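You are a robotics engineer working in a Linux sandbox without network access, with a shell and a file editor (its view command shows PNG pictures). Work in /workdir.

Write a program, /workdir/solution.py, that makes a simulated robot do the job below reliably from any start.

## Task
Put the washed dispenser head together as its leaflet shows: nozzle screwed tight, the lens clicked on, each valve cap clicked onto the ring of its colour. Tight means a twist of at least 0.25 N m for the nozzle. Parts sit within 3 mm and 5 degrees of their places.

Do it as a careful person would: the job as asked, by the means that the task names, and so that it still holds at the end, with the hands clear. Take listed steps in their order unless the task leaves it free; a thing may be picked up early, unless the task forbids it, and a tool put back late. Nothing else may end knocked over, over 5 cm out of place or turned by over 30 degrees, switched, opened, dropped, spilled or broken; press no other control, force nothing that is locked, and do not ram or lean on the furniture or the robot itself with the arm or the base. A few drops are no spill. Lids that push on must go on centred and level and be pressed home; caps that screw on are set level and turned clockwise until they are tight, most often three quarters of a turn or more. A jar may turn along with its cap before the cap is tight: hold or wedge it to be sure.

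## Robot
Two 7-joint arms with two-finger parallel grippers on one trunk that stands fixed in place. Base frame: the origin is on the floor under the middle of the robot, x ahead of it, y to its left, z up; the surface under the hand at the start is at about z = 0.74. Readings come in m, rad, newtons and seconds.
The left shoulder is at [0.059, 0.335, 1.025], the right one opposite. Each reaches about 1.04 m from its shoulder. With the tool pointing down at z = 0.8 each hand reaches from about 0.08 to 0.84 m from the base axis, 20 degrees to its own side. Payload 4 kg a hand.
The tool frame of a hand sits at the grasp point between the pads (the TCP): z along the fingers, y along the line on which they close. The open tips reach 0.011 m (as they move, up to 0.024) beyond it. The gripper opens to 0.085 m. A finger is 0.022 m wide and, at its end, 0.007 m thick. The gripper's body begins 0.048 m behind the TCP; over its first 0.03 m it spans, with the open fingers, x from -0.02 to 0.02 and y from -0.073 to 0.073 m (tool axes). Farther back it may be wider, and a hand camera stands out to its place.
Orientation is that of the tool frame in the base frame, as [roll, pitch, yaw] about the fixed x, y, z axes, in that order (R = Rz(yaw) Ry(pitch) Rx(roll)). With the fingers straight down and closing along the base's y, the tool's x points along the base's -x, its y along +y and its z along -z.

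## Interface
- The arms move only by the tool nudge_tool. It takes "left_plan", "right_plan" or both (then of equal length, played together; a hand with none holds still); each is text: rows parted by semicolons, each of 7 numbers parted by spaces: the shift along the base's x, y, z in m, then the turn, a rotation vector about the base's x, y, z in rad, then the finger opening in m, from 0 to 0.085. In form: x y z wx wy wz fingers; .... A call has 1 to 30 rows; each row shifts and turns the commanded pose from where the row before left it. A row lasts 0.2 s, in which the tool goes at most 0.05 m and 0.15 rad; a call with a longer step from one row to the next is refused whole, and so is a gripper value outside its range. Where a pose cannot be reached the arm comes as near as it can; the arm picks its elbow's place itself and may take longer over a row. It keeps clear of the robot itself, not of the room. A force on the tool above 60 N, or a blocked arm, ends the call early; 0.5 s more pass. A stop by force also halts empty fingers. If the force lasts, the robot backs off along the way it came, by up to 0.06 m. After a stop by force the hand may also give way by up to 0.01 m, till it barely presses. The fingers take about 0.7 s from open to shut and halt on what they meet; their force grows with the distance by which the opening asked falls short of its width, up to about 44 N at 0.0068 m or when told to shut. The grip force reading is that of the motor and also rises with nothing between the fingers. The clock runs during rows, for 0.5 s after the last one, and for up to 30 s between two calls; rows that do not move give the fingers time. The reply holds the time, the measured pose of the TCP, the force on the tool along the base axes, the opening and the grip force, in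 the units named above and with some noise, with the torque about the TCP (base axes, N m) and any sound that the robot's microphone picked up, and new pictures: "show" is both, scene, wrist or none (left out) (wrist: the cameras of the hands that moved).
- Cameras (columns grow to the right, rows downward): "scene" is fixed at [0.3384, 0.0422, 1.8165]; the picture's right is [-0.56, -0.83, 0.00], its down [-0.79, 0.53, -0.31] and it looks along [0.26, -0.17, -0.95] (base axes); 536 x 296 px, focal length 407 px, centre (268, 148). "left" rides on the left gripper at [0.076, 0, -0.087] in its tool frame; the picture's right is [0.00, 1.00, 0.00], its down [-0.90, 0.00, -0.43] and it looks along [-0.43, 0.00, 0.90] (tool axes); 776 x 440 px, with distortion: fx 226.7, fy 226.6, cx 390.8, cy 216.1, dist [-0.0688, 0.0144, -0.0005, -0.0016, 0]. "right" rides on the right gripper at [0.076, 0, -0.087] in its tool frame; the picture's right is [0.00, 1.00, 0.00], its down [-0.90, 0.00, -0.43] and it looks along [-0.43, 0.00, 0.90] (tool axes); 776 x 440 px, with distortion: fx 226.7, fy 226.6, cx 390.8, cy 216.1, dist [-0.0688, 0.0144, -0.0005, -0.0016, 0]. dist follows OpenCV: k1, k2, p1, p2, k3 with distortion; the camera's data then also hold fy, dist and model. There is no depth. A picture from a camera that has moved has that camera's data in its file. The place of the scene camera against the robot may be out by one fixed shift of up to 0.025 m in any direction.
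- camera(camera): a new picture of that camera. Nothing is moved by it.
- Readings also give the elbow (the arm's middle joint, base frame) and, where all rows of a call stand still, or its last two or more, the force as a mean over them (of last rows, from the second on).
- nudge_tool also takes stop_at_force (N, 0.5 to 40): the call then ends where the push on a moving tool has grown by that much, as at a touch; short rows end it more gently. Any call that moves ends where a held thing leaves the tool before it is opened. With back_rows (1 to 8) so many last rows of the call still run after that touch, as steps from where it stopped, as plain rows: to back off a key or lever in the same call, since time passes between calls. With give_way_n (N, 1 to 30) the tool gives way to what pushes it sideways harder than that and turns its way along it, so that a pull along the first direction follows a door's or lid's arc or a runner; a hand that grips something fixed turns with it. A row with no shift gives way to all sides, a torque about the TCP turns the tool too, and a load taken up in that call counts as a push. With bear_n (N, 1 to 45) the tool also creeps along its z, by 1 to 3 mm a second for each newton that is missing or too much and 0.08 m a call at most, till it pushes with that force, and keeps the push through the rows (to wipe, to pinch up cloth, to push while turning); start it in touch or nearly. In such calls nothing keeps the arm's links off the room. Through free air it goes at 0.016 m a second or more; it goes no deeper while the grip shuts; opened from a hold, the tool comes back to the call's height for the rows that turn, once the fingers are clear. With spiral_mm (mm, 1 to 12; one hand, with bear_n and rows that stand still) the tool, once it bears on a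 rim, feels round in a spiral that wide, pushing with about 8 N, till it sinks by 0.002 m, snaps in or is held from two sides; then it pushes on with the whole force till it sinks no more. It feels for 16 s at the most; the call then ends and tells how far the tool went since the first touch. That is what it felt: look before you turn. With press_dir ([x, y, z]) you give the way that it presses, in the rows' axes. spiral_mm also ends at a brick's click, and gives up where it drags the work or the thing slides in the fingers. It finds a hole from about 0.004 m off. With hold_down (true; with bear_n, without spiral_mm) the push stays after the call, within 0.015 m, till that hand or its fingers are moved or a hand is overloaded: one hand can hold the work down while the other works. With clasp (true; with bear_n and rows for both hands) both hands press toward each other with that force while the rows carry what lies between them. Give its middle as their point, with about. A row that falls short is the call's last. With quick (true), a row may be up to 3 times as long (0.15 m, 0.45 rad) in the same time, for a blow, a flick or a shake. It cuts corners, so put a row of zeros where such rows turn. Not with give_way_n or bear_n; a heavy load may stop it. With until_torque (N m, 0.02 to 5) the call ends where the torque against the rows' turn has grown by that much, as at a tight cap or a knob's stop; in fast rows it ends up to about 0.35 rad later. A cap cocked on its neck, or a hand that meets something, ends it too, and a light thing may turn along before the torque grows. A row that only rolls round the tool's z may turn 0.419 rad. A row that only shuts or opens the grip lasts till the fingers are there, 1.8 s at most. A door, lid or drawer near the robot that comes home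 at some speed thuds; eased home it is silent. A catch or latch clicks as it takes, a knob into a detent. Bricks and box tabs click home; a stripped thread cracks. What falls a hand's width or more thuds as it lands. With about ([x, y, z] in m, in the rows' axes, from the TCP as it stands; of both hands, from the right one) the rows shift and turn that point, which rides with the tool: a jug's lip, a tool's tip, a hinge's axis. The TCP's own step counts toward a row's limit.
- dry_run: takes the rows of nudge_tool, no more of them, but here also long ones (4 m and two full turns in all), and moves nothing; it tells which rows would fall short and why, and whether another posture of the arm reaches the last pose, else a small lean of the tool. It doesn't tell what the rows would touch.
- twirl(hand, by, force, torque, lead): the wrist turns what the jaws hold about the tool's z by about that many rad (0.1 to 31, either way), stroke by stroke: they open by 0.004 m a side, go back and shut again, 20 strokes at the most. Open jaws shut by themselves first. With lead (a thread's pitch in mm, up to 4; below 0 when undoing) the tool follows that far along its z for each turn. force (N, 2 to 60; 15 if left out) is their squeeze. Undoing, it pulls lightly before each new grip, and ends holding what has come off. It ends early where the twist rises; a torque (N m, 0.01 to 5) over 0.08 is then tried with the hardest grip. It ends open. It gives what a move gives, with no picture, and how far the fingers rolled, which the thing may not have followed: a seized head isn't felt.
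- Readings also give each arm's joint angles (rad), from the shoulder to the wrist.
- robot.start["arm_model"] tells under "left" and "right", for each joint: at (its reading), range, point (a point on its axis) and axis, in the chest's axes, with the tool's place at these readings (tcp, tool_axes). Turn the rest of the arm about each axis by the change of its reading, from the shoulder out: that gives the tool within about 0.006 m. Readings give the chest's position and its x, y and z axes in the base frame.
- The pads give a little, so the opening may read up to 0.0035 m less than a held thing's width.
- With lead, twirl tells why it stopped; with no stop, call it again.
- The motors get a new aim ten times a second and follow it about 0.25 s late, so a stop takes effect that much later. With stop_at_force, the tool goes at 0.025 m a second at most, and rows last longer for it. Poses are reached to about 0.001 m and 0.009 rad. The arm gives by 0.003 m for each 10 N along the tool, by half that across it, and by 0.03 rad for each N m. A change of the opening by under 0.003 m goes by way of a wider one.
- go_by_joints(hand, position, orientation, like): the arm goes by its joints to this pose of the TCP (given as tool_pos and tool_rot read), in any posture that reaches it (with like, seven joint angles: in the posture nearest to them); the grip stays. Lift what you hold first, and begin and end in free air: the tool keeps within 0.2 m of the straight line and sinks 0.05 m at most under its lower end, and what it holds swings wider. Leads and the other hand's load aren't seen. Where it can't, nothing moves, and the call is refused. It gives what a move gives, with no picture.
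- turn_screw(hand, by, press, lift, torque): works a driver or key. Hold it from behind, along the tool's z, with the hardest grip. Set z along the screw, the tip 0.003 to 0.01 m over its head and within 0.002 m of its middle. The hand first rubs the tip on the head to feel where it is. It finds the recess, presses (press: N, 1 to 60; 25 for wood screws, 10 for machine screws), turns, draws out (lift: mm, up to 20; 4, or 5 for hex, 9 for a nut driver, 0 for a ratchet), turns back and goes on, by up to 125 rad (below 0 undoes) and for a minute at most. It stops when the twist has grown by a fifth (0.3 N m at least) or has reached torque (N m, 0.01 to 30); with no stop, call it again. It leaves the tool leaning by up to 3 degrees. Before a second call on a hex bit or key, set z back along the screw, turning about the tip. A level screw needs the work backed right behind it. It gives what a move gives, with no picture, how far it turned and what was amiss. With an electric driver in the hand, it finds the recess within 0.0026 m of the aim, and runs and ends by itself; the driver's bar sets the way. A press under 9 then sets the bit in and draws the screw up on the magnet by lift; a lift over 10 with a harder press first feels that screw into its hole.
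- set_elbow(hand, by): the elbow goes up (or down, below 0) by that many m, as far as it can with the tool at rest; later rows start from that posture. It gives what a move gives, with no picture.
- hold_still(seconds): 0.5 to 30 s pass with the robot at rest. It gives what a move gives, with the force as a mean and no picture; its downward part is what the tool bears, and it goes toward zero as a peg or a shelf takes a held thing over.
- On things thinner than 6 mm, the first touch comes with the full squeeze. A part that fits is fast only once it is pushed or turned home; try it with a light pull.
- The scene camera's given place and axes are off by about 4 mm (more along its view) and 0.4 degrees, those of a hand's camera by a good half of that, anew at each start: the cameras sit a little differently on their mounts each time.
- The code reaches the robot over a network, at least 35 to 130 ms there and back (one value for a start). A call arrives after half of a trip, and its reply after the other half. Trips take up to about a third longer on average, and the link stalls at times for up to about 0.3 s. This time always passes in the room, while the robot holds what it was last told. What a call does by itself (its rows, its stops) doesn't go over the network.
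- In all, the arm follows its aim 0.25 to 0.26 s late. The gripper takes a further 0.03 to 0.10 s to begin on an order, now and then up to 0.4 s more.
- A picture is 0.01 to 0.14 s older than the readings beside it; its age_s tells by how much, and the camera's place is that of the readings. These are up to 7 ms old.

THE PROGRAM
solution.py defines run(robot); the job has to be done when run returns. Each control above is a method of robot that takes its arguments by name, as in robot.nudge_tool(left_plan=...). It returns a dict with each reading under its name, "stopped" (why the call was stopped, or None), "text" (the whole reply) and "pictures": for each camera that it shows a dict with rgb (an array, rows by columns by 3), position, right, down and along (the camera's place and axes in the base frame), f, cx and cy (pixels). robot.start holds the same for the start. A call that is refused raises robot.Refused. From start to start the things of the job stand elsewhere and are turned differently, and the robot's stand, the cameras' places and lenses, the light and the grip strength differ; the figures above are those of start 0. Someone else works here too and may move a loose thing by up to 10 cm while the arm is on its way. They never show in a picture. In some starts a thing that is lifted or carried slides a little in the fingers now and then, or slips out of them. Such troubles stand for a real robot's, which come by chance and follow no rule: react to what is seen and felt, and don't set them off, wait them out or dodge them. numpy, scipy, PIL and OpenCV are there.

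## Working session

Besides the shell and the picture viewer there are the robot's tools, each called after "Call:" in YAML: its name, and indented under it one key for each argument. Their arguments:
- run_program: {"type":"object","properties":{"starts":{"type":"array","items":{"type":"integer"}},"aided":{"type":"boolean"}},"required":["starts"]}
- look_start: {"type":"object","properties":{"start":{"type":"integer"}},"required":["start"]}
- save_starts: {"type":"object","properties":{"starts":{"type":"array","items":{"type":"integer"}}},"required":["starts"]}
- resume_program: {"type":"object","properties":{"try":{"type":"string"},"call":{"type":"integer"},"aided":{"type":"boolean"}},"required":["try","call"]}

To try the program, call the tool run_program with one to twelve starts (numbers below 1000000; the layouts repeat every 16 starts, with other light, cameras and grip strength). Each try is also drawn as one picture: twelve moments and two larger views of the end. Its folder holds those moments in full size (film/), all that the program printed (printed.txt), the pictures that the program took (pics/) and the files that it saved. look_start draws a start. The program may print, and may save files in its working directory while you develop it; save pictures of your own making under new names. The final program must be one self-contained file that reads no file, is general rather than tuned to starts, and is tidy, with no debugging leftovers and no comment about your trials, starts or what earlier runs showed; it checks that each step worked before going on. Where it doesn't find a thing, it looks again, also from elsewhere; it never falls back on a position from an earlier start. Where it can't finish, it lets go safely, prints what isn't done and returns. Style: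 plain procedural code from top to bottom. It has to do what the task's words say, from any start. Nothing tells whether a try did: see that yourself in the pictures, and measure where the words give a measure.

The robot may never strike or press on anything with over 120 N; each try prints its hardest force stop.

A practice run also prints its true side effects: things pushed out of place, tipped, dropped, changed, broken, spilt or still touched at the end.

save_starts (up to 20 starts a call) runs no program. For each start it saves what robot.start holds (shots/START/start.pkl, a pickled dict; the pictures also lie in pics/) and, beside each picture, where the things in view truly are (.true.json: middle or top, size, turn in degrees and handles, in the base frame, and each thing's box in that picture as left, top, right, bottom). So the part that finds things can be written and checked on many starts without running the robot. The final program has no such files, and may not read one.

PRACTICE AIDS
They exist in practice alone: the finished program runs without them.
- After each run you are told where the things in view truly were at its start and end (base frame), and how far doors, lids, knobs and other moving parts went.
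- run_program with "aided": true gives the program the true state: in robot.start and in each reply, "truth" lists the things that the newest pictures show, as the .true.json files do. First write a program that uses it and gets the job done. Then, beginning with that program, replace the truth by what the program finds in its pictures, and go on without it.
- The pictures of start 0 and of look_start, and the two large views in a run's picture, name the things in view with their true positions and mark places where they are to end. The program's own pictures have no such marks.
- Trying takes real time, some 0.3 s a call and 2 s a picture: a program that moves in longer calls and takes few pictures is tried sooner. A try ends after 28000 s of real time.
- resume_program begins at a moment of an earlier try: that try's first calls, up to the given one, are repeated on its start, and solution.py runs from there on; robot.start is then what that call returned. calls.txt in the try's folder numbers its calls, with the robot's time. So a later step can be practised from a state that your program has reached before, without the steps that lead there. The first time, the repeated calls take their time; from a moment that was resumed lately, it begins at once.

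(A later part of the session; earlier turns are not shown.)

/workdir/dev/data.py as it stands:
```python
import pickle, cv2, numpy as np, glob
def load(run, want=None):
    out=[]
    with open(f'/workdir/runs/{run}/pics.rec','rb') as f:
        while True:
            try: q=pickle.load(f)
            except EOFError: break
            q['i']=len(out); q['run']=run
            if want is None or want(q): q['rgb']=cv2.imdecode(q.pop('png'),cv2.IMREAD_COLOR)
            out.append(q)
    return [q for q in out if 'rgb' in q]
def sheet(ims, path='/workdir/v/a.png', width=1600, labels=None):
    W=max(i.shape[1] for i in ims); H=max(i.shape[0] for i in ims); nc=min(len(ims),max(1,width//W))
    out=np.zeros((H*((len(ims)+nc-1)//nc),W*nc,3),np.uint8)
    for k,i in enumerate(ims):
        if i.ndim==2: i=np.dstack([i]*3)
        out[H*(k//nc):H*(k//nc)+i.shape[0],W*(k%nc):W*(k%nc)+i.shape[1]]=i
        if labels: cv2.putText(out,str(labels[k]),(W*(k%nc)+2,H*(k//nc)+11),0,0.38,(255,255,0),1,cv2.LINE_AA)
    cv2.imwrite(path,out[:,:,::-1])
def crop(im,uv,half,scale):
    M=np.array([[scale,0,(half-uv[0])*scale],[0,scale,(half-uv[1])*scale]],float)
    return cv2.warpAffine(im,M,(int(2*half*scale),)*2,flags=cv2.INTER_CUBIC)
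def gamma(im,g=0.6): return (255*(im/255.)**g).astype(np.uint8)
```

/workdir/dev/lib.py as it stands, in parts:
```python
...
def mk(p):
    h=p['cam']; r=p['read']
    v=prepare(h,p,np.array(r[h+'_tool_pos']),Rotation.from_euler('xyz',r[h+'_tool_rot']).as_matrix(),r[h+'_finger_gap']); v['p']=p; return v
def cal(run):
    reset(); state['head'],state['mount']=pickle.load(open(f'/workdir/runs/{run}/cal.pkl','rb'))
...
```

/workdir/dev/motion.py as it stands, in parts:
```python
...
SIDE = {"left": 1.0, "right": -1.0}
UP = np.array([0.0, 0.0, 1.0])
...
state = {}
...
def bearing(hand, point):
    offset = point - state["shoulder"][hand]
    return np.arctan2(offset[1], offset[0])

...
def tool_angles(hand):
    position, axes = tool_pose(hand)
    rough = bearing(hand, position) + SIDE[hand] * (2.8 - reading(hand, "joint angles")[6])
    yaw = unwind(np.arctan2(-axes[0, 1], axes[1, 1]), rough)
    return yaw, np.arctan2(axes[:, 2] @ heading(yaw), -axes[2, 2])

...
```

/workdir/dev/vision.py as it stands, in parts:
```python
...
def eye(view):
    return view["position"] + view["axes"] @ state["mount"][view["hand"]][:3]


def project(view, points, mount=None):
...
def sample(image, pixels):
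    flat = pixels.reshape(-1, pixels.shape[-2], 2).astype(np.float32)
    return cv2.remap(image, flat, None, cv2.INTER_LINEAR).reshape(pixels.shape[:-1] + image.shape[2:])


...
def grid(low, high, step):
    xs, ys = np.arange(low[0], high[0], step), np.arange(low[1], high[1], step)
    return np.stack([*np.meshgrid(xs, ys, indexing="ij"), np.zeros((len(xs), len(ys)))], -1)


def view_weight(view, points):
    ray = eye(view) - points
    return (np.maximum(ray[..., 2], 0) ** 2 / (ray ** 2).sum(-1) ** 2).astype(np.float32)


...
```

```bash
cd /workdir/dev; cat > t19.py <<'E'
from data import *
ims=[]
for s in range(16):
    f=glob.glob(f'/workdir/shots/{s}/**/*scene.png',recursive=True)[0]
    ims.append(cv2.imread(f)[:,:,::-1])
sheet(ims,width=2200,labels=list(range(16)))
E
python t19.py
```

```text
(no output)
```

View /workdir/v/a.png

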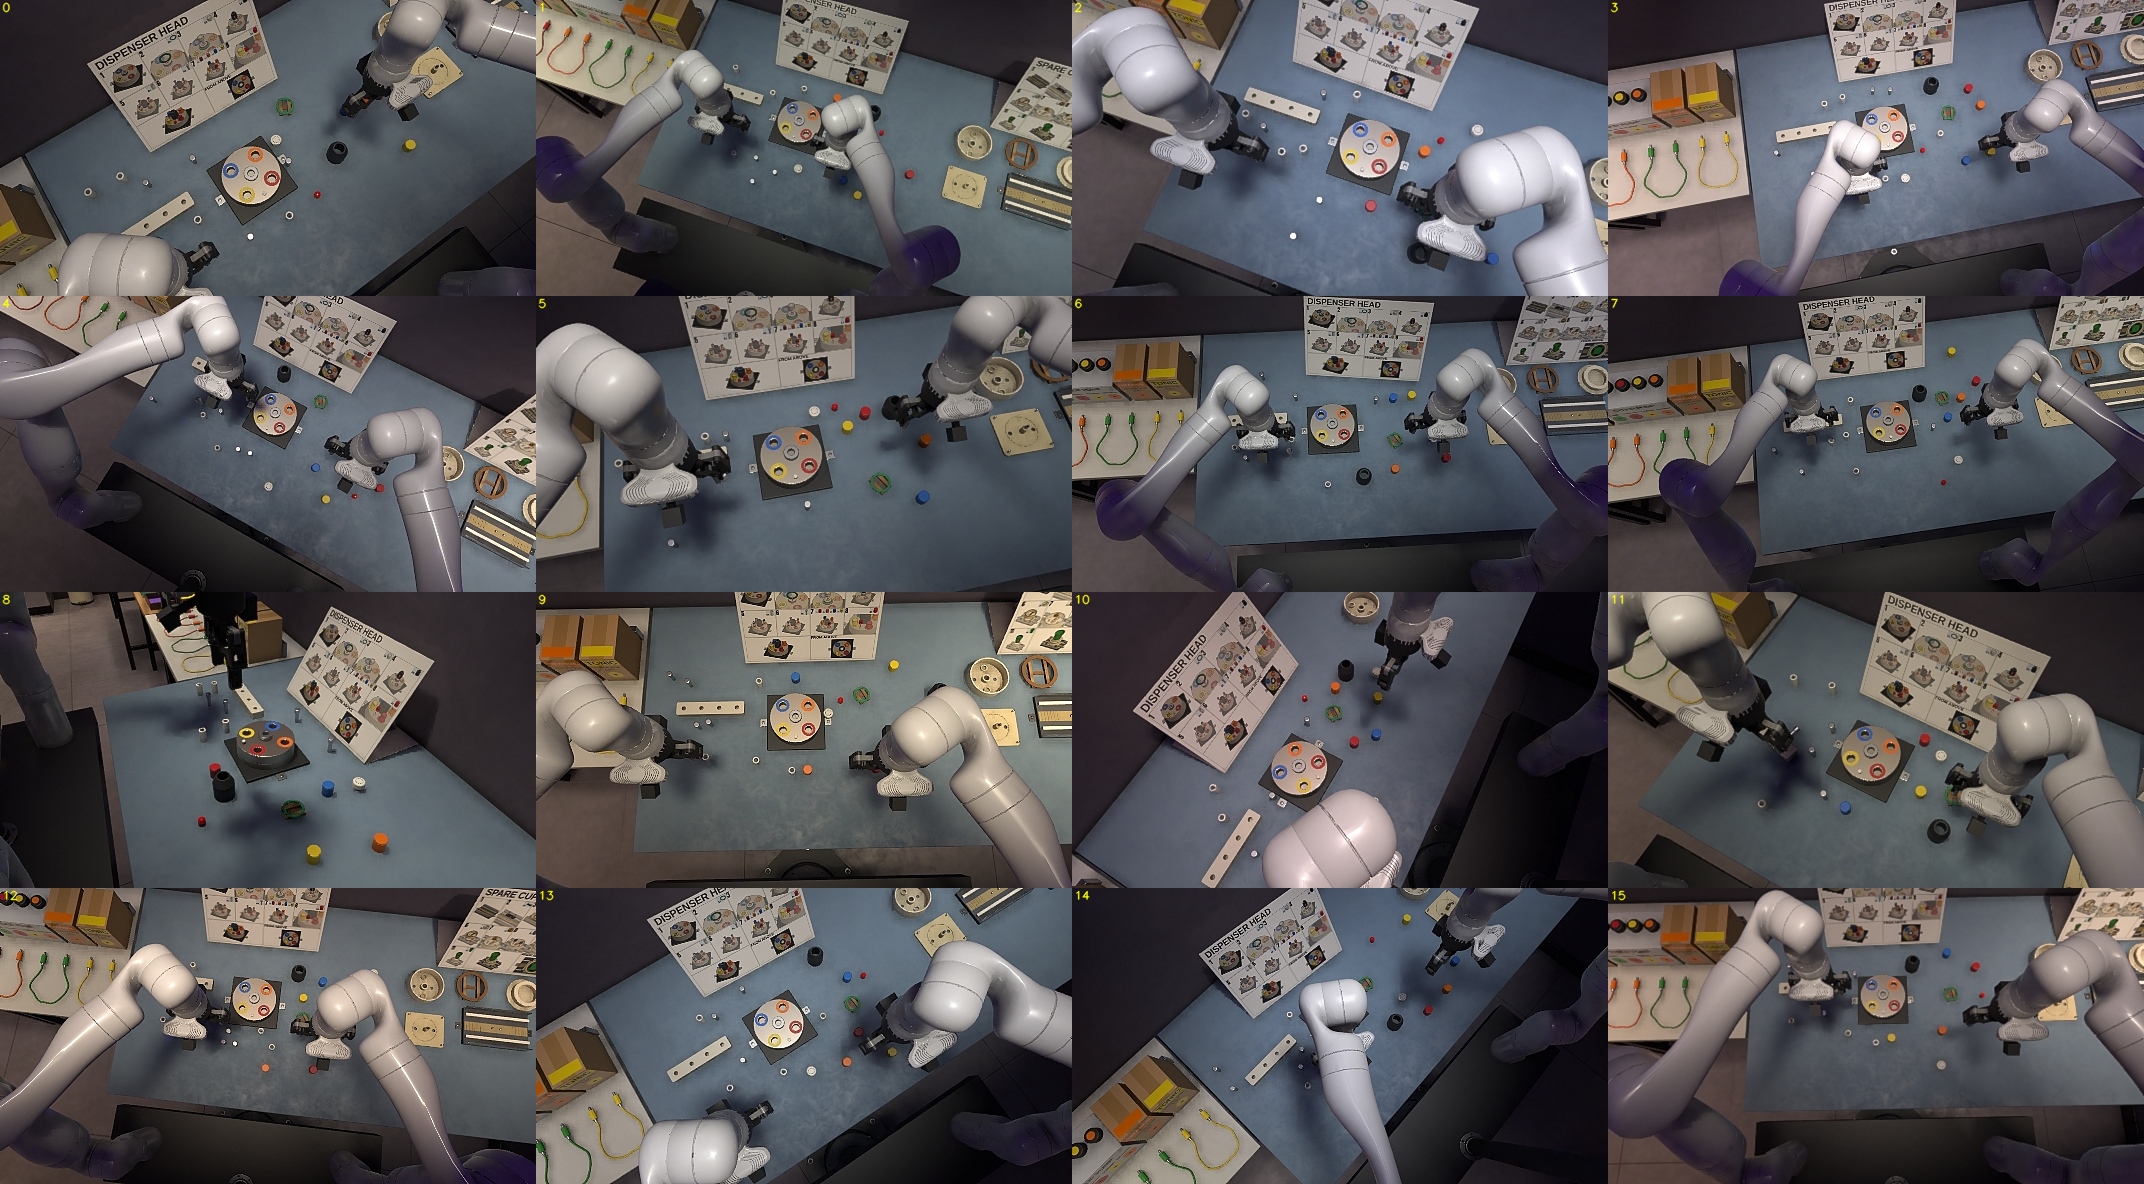

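```bash
cd /workdir/dev; cat > t20.py <<'E'
from lib import *
ims=[];lab=[]
for run in ['009_start0','009_start1','009_start2','009_start11']:
    cal(run)
    ps=load(run,lambda q:q['tag'] and q['tag'][:3] in ('A2 ','B2 ') and 'sleeve' in q['tag'])
    for p in ps:
        v=mk(p)
        t=min([t for t in p['truth'] if 'sleeve' in t['name']],key=lambda t:np.linalg.norm((t['centre']-eye(v))[:2]))
        ims.append(gamma(crop(p['rgb'],project(v,np.array([t['centre']]))[0],40,4))); lab.append(f"{run[4:]} {t['tilt']}")
    ps=load(run,lambda q:q['tag'] and q['tag'][:2] in ('C ','H ') and 'sleeve' in q['tag'])
    for p in ps[:2]:
        v=mk(p)
        t=min([t for t in p['truth'] if 'sleeve' in t['name']],key=lambda t:np.linalg.norm((t['centre']-v['position'])[:2]))
        ims.append(gamma(crop(p['rgb'],project(v,np.array([t['centre']]))[0],53,3))); lab.append(f"{run[4:]} {t['tilt']}")
sheet(ims,labels=lab)
E
OMP_NUM_THREADS=1 python t20.py; python - <<'E'
import pickle,numpy as np
s=pickle.load(open('/workdir/shots/0/start.pkl','rb'))
for h in ('left','right'):
    m=s['arm_model'][h]
    print(h, m if not isinstance(m,dict) else {k:v for k,v in m.items()})
print([k for k in s])
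for k in range(16):
    s=pickle.load(open(f'/workdir/shots/{k}/start.pkl','rb'))
    print(k,np.round(s['left_tool_pos'],2),np.round(s['left_joint angles'],1),np.round(s['right_tool_pos'],2),np.round(s['right_joint angles'],1), np.round(s['chest position'],3))
E
```

```text
left {'at': [-0.15987, 0.33912, -0.84456, 1.43641, 0.25237, 1.47794, 2.46179], 'range': [[-3.05433, 3.05433], [-2.19911, 2.19911], [-3.05433, 3.05433], [0.03491, 2.53073], [-3.05433, 3.05433], [-2.04204, 2.04204], [-3.05433, 3.05433]], 'point': [[0.06, 0.33, -0.1284], [0.0591, 0.3353, 0.0], [0.1272, 0.3527, 0.1984], [0.1926, 0.359, 0.3984], [0.3503, 0.2237, 0.3807], [0.4322, 0.1573, 0.3709], [0.4321, 0.1571, 0.2034]], 'axis': [[0.0, 0.0, -1.0], [-0.1591, 0.9873, 0.0], [0.3285, 0.0529, 0.943], [0.5904, 0.7678, -0.2487], [0.7746, -0.6256, -0.0925], [0.6283, 0.778, -0.0001], [0.0002, -0.0002, -1.0]], 'slides': [False, False, False, False, False, False, False], 'tcp': [0.4322, 0.1571, 0.0614], 'tool_axes': [[-1.0, -0.0004, -0.0002], [-0.0004, 1.0, -0.0002], [0.0002, -0.0002, -1.0]]}
right {'at': [-0.69935, 0.68574, -1.2151, 1.45281, 0.64211, 1.44112, 2.62253], 'range': [[-3.05433, 3.05433], [-2.19911, 2.19911], [-3.05433, 3.05433], [0.03491, 2.53073], [-3.05433, 3.05433], [-2.04204, 2.04204], [-3.05433, 3.05433]], 'point': [[0.06, -0.33, -0.1284], [0.0565, -0.3341, 0.0], [0.1544, -0.4247, 0.1628], [0.2542, -0.5058, 0.3294], [0.4316, -0.3986, 0.3066], [0.5227, -0.3463, 0.293], [0.5229, -0.3461, 0.1255]], 'axis': [[0.0, 0.0, 1.0], [0.6437, 0.7653, 0.0], [-0.4846, 0.4076, -0.7739], [-0.331, 0.7335, 0.5936], [-0.8611, -0.4921, 0.1279], [-0.4962, 0.8682, -0.0005], [-0.0015, -0.0003, 1.0]], 'slides': [False, False, False, False, False, False, False], 'tcp': [0.5231, -0.3461, -0.0165], 'tool_axes': [[-1.0, -0.0002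, -0.0015], [-0.0002, 1.0, 0.0003], [0.0015, 0.0003, -1.0]]}
['stopped', 'text', 't', 'left_tool_pos', 'left_tool_rot', 'left_contact_force', 'left_wrist_torque', 'left_finger_gap', 'left_grip_force', 'left_joint angles', 'left_elbow', 'right_tool_pos', 'right_tool_rot', 'right_contact_force', 'right_wrist_torque', 'right_finger_gap', 'right_grip_force', 'right_joint angles', 'right_elbow', 'chest position', 'chest axes', 'pictures', 'arm_model']
0 [0.43 0.16 1.09] [-0.2  0.3 -0.8  1.4  0.3  1.5  2.5] [ 0.52 -0.35  1.01] [-0.7  0.7 -1.2  1.5  0.6  1.4  2.6] [ 0.    -0.     1.025]
1 [0.42 0.19 1.07] [ 0.   0.2 -0.4  1.5  0.1  1.4  2.7] [ 0.44 -0.13  1.04] [ 0.   0.4 -0.7  1.5  0.2  1.4  2.4] [0.    0.    1.025]
2 [0.41 0.2  1.09] [-0.5  0.3 -1.2  1.5  0.3  1.5  2.5] [ 0.43 -0.17  1.08] [-0.2  0.3 -0.8  1.5  0.2  1.5  2.5] [ 0.    -0.     1.025]
3 [0.45 0.09 1.04] [ 0.3  0.4 -0.4  1.4  0.1  1.4  2.5] [ 0.45 -0.3   1.06] [-0.8  0.6 -1.5  1.6  0.6  1.5  2.4] [-0.     0.     1.025]
4 [0.53 0.14 1.03] [ 0.   0.6 -0.7  1.2  0.4  1.4  2.5] [ 0.5  -0.22  1.05] [-0.4  0.6 -1.1  1.4  0.5  1.5  2.5] [-0.     0.     1.025]
5 [0.44 0.31 1.11] [ 2.2 -0.7  1.3  1.5  0.7  1.8  2.4] [ 0.53 -0.14  1.01] [ 0.   0.6 -0.6  1.3  0.3  1.4  2.5] [-0.     0.     1.025]
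6 [0.45 0.3  1.07] [-0.8  0.7 -1.6  1.5  0.7  1.6  2.4] [ 0.44 -0.13  1.11] [ 0.1  0.3 -0.5  1.3  0.2  1.6  2.5] [0.    0.    1.025]
7 [0.52 0.16 1.01] [-0.1  0.6 -0.7  1.4  0.4  1.4  2.5] [ 0.44 -0.31  1.06] [-0.9  0.6 -1.6  1.6  0.6  1.6  2.4] [ 0.    -0.     1.025]
8 [0.42 0.19 1.09] [ 0.   0.2 -0.4  1.5  0.1  1.4  2.7] [ 0.44 -0.12  1.1 ] [ 0.1  0.3 -0.6  1.3  0.2  1.5  2.5] [ 0.    -0.     1.025]
9 [0.46 0.28 1.1 ] [ 2.4 -0.7  1.4  1.5  0.7  1.8  2.3] [ 0.43 -0.15  1.1 ] [ 0.   0.3 -0.6  1.4  0.2  1.5  2.6] [ 0.    -0.     1.025]
10 [0.41 0.2  1.1 ] [-0.   0.2 -0.4  1.5  0.1  1.5  2.7] [ 0.5  -0.21  1.04] [-0.3  0.5 -1.   1.4  0.5  1.4  2.5] [-0.     0.     1.025]
11 [0.41 0.21 1.09] [-0.6  0.3 -1.2  1.5  0.3  1.5  2.5] [ 0.51 -0.19  1.01] [-0.2  0.6 -0.9  1.4  0.4  1.3  2.5] [ 0.    -0.     1.025]
12 [0.44 0.13 1.07] [ 0.   0.4 -0.7  1.4  0.2  1.4  2.4] [ 0.43 -0.16  1.08] [-0.1  0.3 -0.8  1.5  0.2  1.5  2.5] [ 0.    -0.     1.025]
13 [0.43 0.17 1.09] [-0.   0.3 -0.6  1.5  0.1  1.5  2.6] [ 0.42 -0.18  1.11] [-0.2  0.3 -0.8  1.4  0.2  1.5  2.6] [-0.     0.     1.025]
14 [0.45 0.11 1.06] [ 0.2  0.4 -0.5  1.4  0.2  1.4  2.5] [ 0.4  -0.24  1.11] [-0.8  0.3 -1.4  1.6  0.3  1.5  2.5] [ 0.    -0.     1.025]
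15 [0.51 0.19 1.05] [-0.1  0.5 -0.7  1.3  0.3  1.4  2.6] [ 0.41 -0.21  1.1 ] [-0.4  0.2 -0.9  1.5  0.2  1.5  2.6] [0.    0.    1.025]
```

View /workdir/v/a.png

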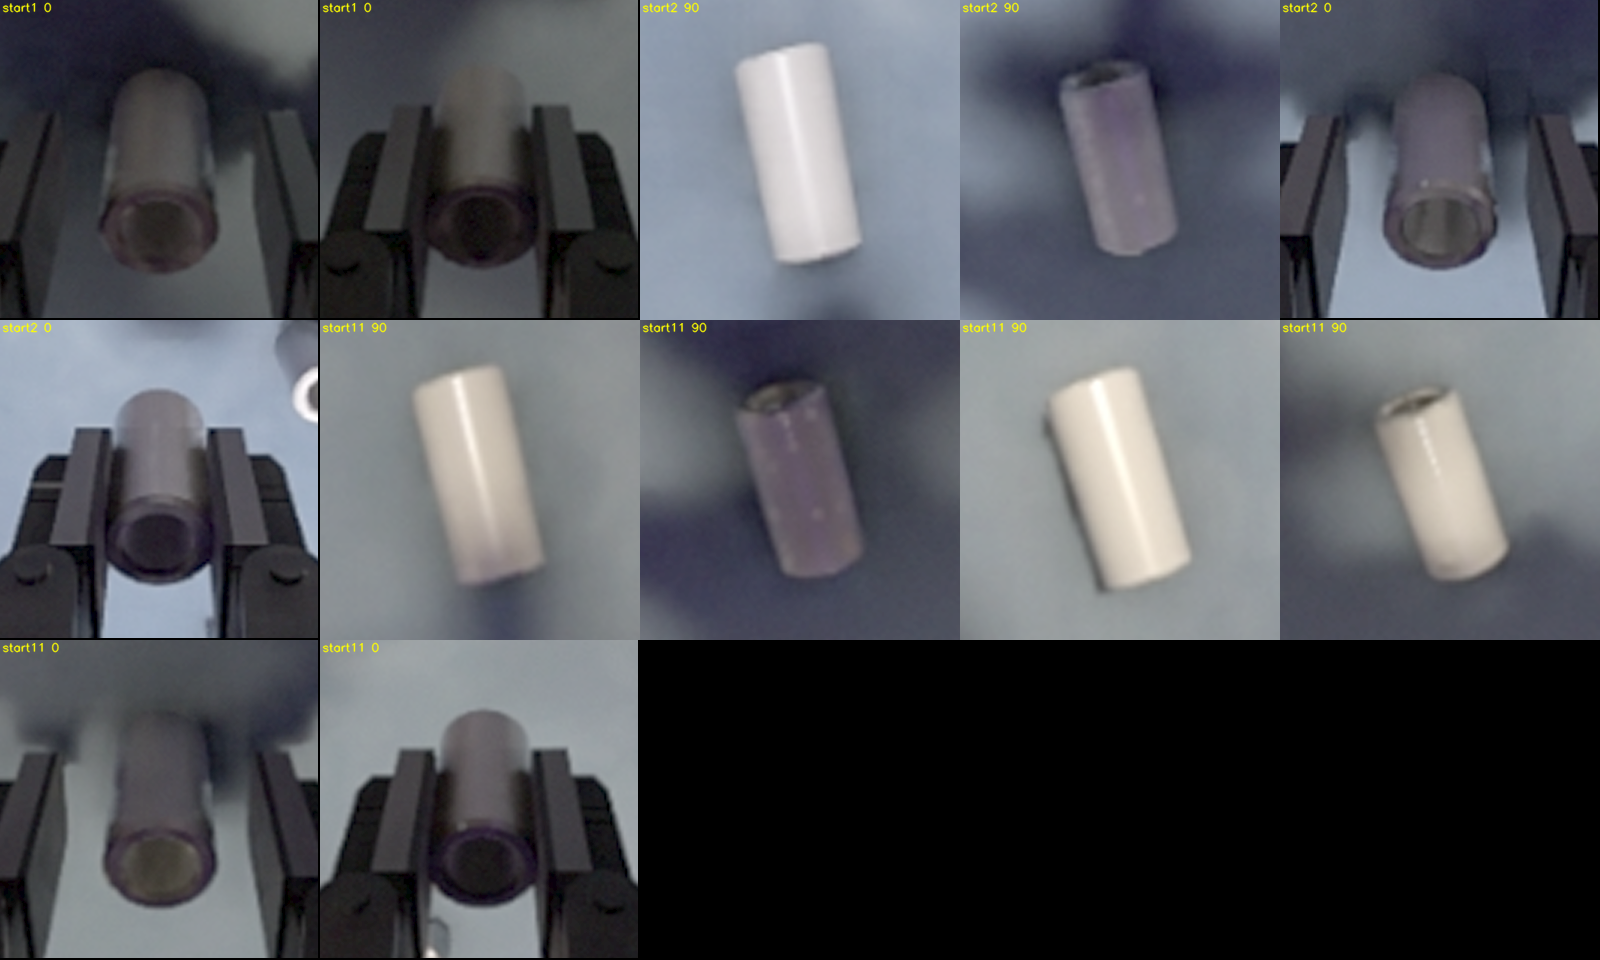

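```bash
cd /workdir/dev; cat > t21.py <<'E'
from lib import *
def bare(view):
    light,a,b=cv2.split(cv2.GaussianBlur(view['tone'],(0,0),0.8)-view['table_tone'])
    blue=(a+b>0.22)&(a>0.06)
    return (((a+b>-0.13)&(b>-0.09)&~blue&(light>-0.85)&(light<0.6))*view['clear']).astype(np.float32)
ims=[]
for run in ['009_start0','009_start1','009_start2','009_start11']:
  for tag in ['survey','survey2']:
    cal(run); t0=time.time()
    V=[mk(p) for p in load(run,lambda q:q['tag']==tag)]
    cells=grid((0.15,-0.7),(0.95,0.7),0.002)+0.743*UP
    seen=0;free=0;w=0;wf=0
    for v in V:
        px=project(v,cells); wt=view_weight(v,cells); c=sample(v['clear'],px)*(wt>1.0); b=sample(bare(v),px)*(wt>1.0)
        seen=seen+c; free=free+b; w=w+wt*c; wf=wf+wt*b
    frac=wf/(w+1e-6)
    im=np.dstack([frac,frac,np.where(w>0,frac,0.5)])
    im[(frac<0.3)&(w>0)]=(0.8,0,0)
    ims.append((im[::-1,::-1]*255).astype(np.uint8))
sheet(ims)
E
OMP_NUM_THREADS=1 python t21.py
```

```text
(no output)
```

View /workdir/v/a.png

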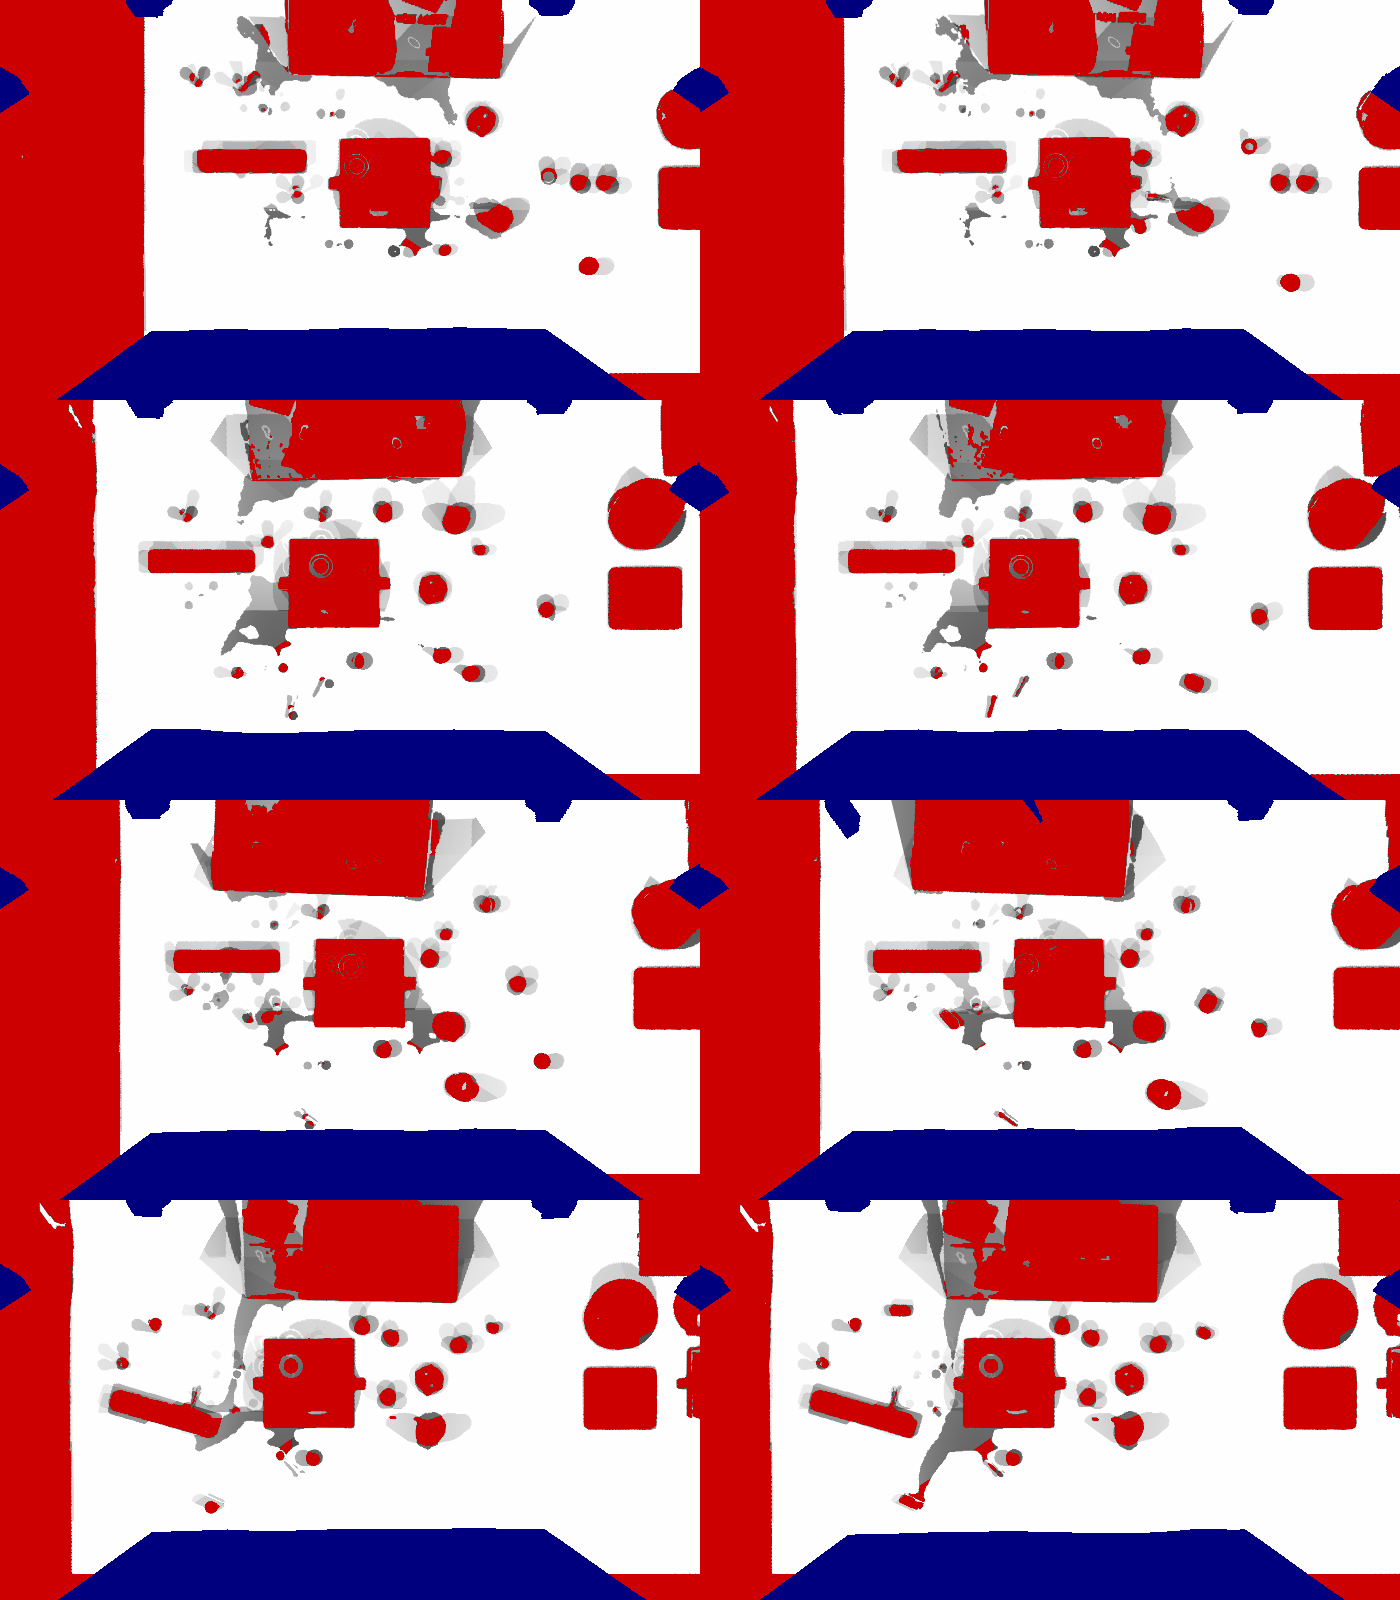

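```bash
cd /workdir/dev; cat > t22.py <<'E'
from lib import *
for run in ['009_start0','009_start11']:
    ps=load(run,lambda q:q['tag'] and (q['tag'] in('survey','head','survey2') or q['tag'][:2]=='B '))
    for p in ps:
        h=p['cam']; r=p['read']; state['reply']=r
        pos=np.array(r[h+'_tool_pos']); y,l=tool_angles(h); j=np.array(r[h+'_joint angles'])
        print(h[0],p['tag'][:7],pos,'%.2f'%y,j,'roll err %.2f'%(bearing(h,pos)+SIDE[h]*(2.8-j[6])-y),np.array(r[h+'_elbow']))
    print()
E
OMP_NUM_THREADS=1 python t22.py | awk 'NR%2==1' | head -60; grep -rh "dry_run" -A3 ../runs/00[3-8]*/printed.txt | head -20; grep -h -i "dry\|joints allow" ../runs/00[3-8]*/printed.txt | cut -c1-400 | head -8
```

```text
l survey [0.46 0.46 0.96] 0.60 [-0.68  0.41 -0.51  1.68  0.23  1.11  2.65] roll err -0.14 [0.18 0.44 1.41]
l survey [0.71 0.12 0.96] 0.00 [ 0.26  1.14 -0.46  0.25  0.42  1.77  2.76] roll err -0.28 [0.43 0.23 1.21]
l head [ 0.57 -0.    0.92] -0.01 [ 0.41  0.69 -0.45  1.38  0.58  0.97  2.11] roll err 0.11 [0.31 0.23 1.35]
l head [0.53 0.02 0.9 ] 2.60 [ 0.62  0.72  0.09  1.29 -0.07  1.13  0.02] roll err -0.40 [0.29 0.17 1.34]
l B valve [0.45 0.02 0.85] 4.11 [ 0.94  0.69  0.44  1.6  -0.34  0.94 -1.35] roll err -0.64 [0.22 0.12 1.35]
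l B valve [0.56 0.11 0.85] 3.94 [ 0.63  0.78  0.39  1.4  -0.33  1.04 -0.97] roll err -0.60 [0.3  0.16 1.33]
r survey [ 0.7  -0.44  0.96] -0.60 [-0.39  1.04 -0.86  0.62  0.72  1.66  2.47] roll err 0.10 [ 0.39 -0.47  1.24]
r survey [ 0.48 -0.12  0.96] -0.00 [-0.16  0.69 -1.08  1.54  0.62  1.3   2.14] roll err -0.19 [ 0.32 -0.38  1.35]
r head [ 0.58 -0.04  0.9 ] -1.30 [ 0.2   0.9  -0.68  1.11  0.54  1.3   1.02] roll err 0.02 [ 0.38 -0.27  1.29]
r head [0.54 0.03 0.9 ] -3.90 [ 0.62  0.81 -0.06  1.11  0.05  1.22 -1.43] roll err 0.32 [ 0.31 -0.16  1.32]
r B valve [ 0.56 -0.17  0.85] -3.16 [ 0.14  0.72 -0.28  1.5   0.22  0.95 -0.5 ] roll err 0.18 [ 0.33 -0.3   1.34]
r B diffu [ 0.63 -0.18  0.85] -3.26 [ 0.13  0.85 -0.24  1.21  0.2   1.1  -0.5 ] roll err 0.22 [ 0.38 -0.3   1.3 ]
r B blue  [ 0.6  -0.4   0.85] -3.10 [-0.26  0.76 -0.24  1.42  0.2   0.99  0.02] roll err 0.20 [ 0.34 -0.41  1.33]
r B red v [ 0.58 -0.51  0.85] -3.11 [-0.45  0.78 -0.21  1.37  0.17  1.01  0.24] roll err 0.23 [ 0.32 -0.47  1.32]
r B pilot [ 0.45 -0.19  0.85] -2.54 [ 0.09  0.54 -0.36  1.89  0.26  0.76  0.  ] roll err 0.11 [ 0.27 -0.32  1.39]
l survey2 [0.7  0.44 0.96] 0.60 [-0.14  0.93  0.13  0.65 -0.11  1.57  2.76] roll err -0.39 [0.4  0.39 1.27]
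l survey2 [0.48 0.12 0.96] -0.00 [ 0.36  0.45 -0.14  1.55  0.06  1.15  2.63] roll err -0.30 [0.23 0.27 1.4 ]
r survey2 [ 0.7  -0.44  0.96] -0.60 [-0.4   1.06 -0.97  0.62  0.81  1.68  2.44] roll err 0.07 [ 0.4  -0.48  1.23]
r survey2 [ 0.48 -0.12  0.96] -0.00 [-0.19  0.74 -1.18  1.54  0.69  1.34  2.08] roll err -0.25 [ 0.33 -0.39  1.34]
l survey [0.46 0.46 0.96] 0.59 [-0.93  0.53 -0.94  1.67  0.45  1.18  2.43] roll err 0.08 [0.18 0.5  1.39]
l survey [0.71 0.12 0.96] -0.00 [ 0.24  1.16 -0.75  0.25  0.7   1.8   2.74] roll err -0.25 [0.43 0.25 1.2 ]
l head [0.57 0.   0.92] -0.00 [ 0.25  0.78 -0.79  1.39  0.87  1.09  1.93] roll err 0.30 [0.35 0.26 1.32]
l head [0.53 0.02 0.9 ] 2.59 [ 0.42  0.74 -0.3   1.29  0.22  1.14 -0.19] roll err -0.19 [0.32 0.22 1.33]
l B valve [0.69 0.39 0.85] 3.88 [-0.08  0.95  0.02  0.98 -0.02  1.21 -0.64] roll err -0.36 [0.4  0.36 1.27]
l B valve [0.34 0.26 0.85] 4.29 [ 0.34  0.31  0.13  2.28 -0.07  0.57 -1.3 ] roll err -0.44 [0.18 0.3  1.43]
l B valve [0.62 0.45 0.85] 3.77 [-0.21  0.81 -0.01  1.29  0.01  1.04 -0.42] roll err -0.35 [0.36 0.4  1.31]
l B valve [0.72 0.28 0.85] 4.86 [ 0.17  1.02  0.28  0.83 -0.24  1.31 -1.68] roll err -0.46 [0.42 0.27 1.25]
l B blue  [0.43 0.07 0.85] 3.25 [ 0.48  0.58 -0.16  1.77  0.11  0.8  -0.81] roll err -0.26 [0.26 0.23 1.38]
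r survey [ 0.7  -0.45  0.96] -0.60 [-0.3   0.99 -0.5   0.61  0.41  1.6   2.57] roll err 0.20 [ 0.39 -0.44  1.26]
r survey [ 0.48 -0.12  0.96] -0.00 [ 0.03  0.54 -0.69  1.54  0.36  1.19  2.35] roll err 0.03 [ 0.27 -0.33  1.39]
r head [ 0.58 -0.04  0.9 ] -1.31 [ 0.35  0.83 -0.33  1.11  0.26  1.24  1.18] roll err 0.19 [ 0.35 -0.23  1.31]
r head [0.54 0.03 0.9 ] -3.90 [ 0.78  0.81  0.29  1.13 -0.22  1.23 -1.27] roll err 0.49 [ 0.28 -0.12  1.31]
r B diffu [ 0.67 -0.08  0.85] -2.50 [ 0.36  1.01 -0.05  0.85  0.04  1.29  0.24] roll err 0.33 [ 0.39 -0.21  1.25]
r B orang [ 0.66 -0.22  0.85] -2.30 [ 0.13  0.88 -0.12  1.13  0.1   1.14  0.59] roll err 0.29 [ 0.38 -0.29  1.29]
r B pilot [ 0.69 -0.29  0.85] -2.11 [-0.01  0.95 -0.18  1.01  0.15  1.2   0.87] roll err 0.26 [ 0.4  -0.34  1.27]
l survey2 [0.7  0.44 0.96] 0.60 [-0.19  0.93 -0.06  0.66  0.05  1.55  2.69] roll err -0.33 [0.39 0.4  1.28]
l survey2 [0.47 0.12 0.96] -0.00 [ 0.31  0.45 -0.22  1.57  0.1   1.13  2.59] roll err -0.26 [0.23 0.28 1.41]
r survey2 [ 0.7  -0.44  0.96] -0.60 [-0.27  0.95 -0.34  0.66  0.28  1.56  2.62] roll err 0.24 [ 0.39 -0.43  1.27]
r survey2 [ 0.47 -0.12  0.96] -0.00 [ 0.13  0.49 -0.51  1.57  0.26  1.15  2.45] roll err 0.12 [ 0.26 -0.31  1.4 ]
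left joints allow a turn about the tool's z of: [0.873, -6.283]
0 0 err mm [0.1 0.4 0.4] rot err [ 0.0004 -0.002  -0.0006] [0.152, 1.166, -0.935, 0.752, 0.838, 1.485, 2.405] ["right joints allow a turn about the tool's z of: [5.934, -0.698]"]
0 0 err mm [-0.9 -1.1 -0.7] rot err [0.0016 0.004  0.0004] [0.07, 1.093, -0.935, 1.117, 0.833, 1.295, 2.224] ["right joints allow a turn about the tool's z of: [6.283, -0.873]"]
0 0.5 err mm [ 0.5 -0.5  0.3] rot err [ 0.0014  0.002  -0.0028] [0.265, 0.707, -0.562, 1.822, 1.274, 0.674, 1.457] ["right joints allow a turn about the tool's z of: [6.283, -1.571]"]
0.8 0 err mm [ 0.4  0.1 -1. ] rot err [ 0.0018 -0.0039  0.0036] [0.106, 1.253, -1.299, 0.935, 1.159, 1.548, 2.951] ["right joints allow a turn about the tool's z of: [6.283, 0.0]"]
1.6 0 err mm [ 25.  -31.7  -7.2] rot err [-0.0038  0.0015 -0.6034] [0.136, 1.457, -1.812, 0.934, 1.621, 1.836, 3.061] ['right hand out of reach, approached as far as the arm can: row 2 (row 2: joint 7 at its end (1 is at the shoulder); short by 0.005 m and 0.07 rad)', "right joints allow a turn about the tool's z of: [6.109, 0.0]"]
1.6 0.4 err mm [21.9 58.1  5.3] rot err [-0.386   0.1085 -0.5953] [0.127, 1.482, -1.862, 0.96, 1.665, 1.855, 3.053] ['right hand out of reach, approached as far as the arm can: row 1 (row 1: joint 7 at its end (1 is at the shoulder); short by 0.008 m and 0.105 rad)', "right joints allow a turn about the tool's z of: [6.109, 0.0]"]
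2.4 0 err mm [64.   1.2  2.1] rot err [ 0.0138  0.0112 -1.3953] [0.113, 1.484, -1.868, 0.972, 1.66, 1.85, 3.061] ['right hand out of reach, approached as far as the arm can: row 1 (row 1: joint 7 at its end (1 is at the shoulder); short by 0.007 m and 0.14 rad)', "right joints allow a turn about the tool's z of: [6.109, 0.0]"]
```

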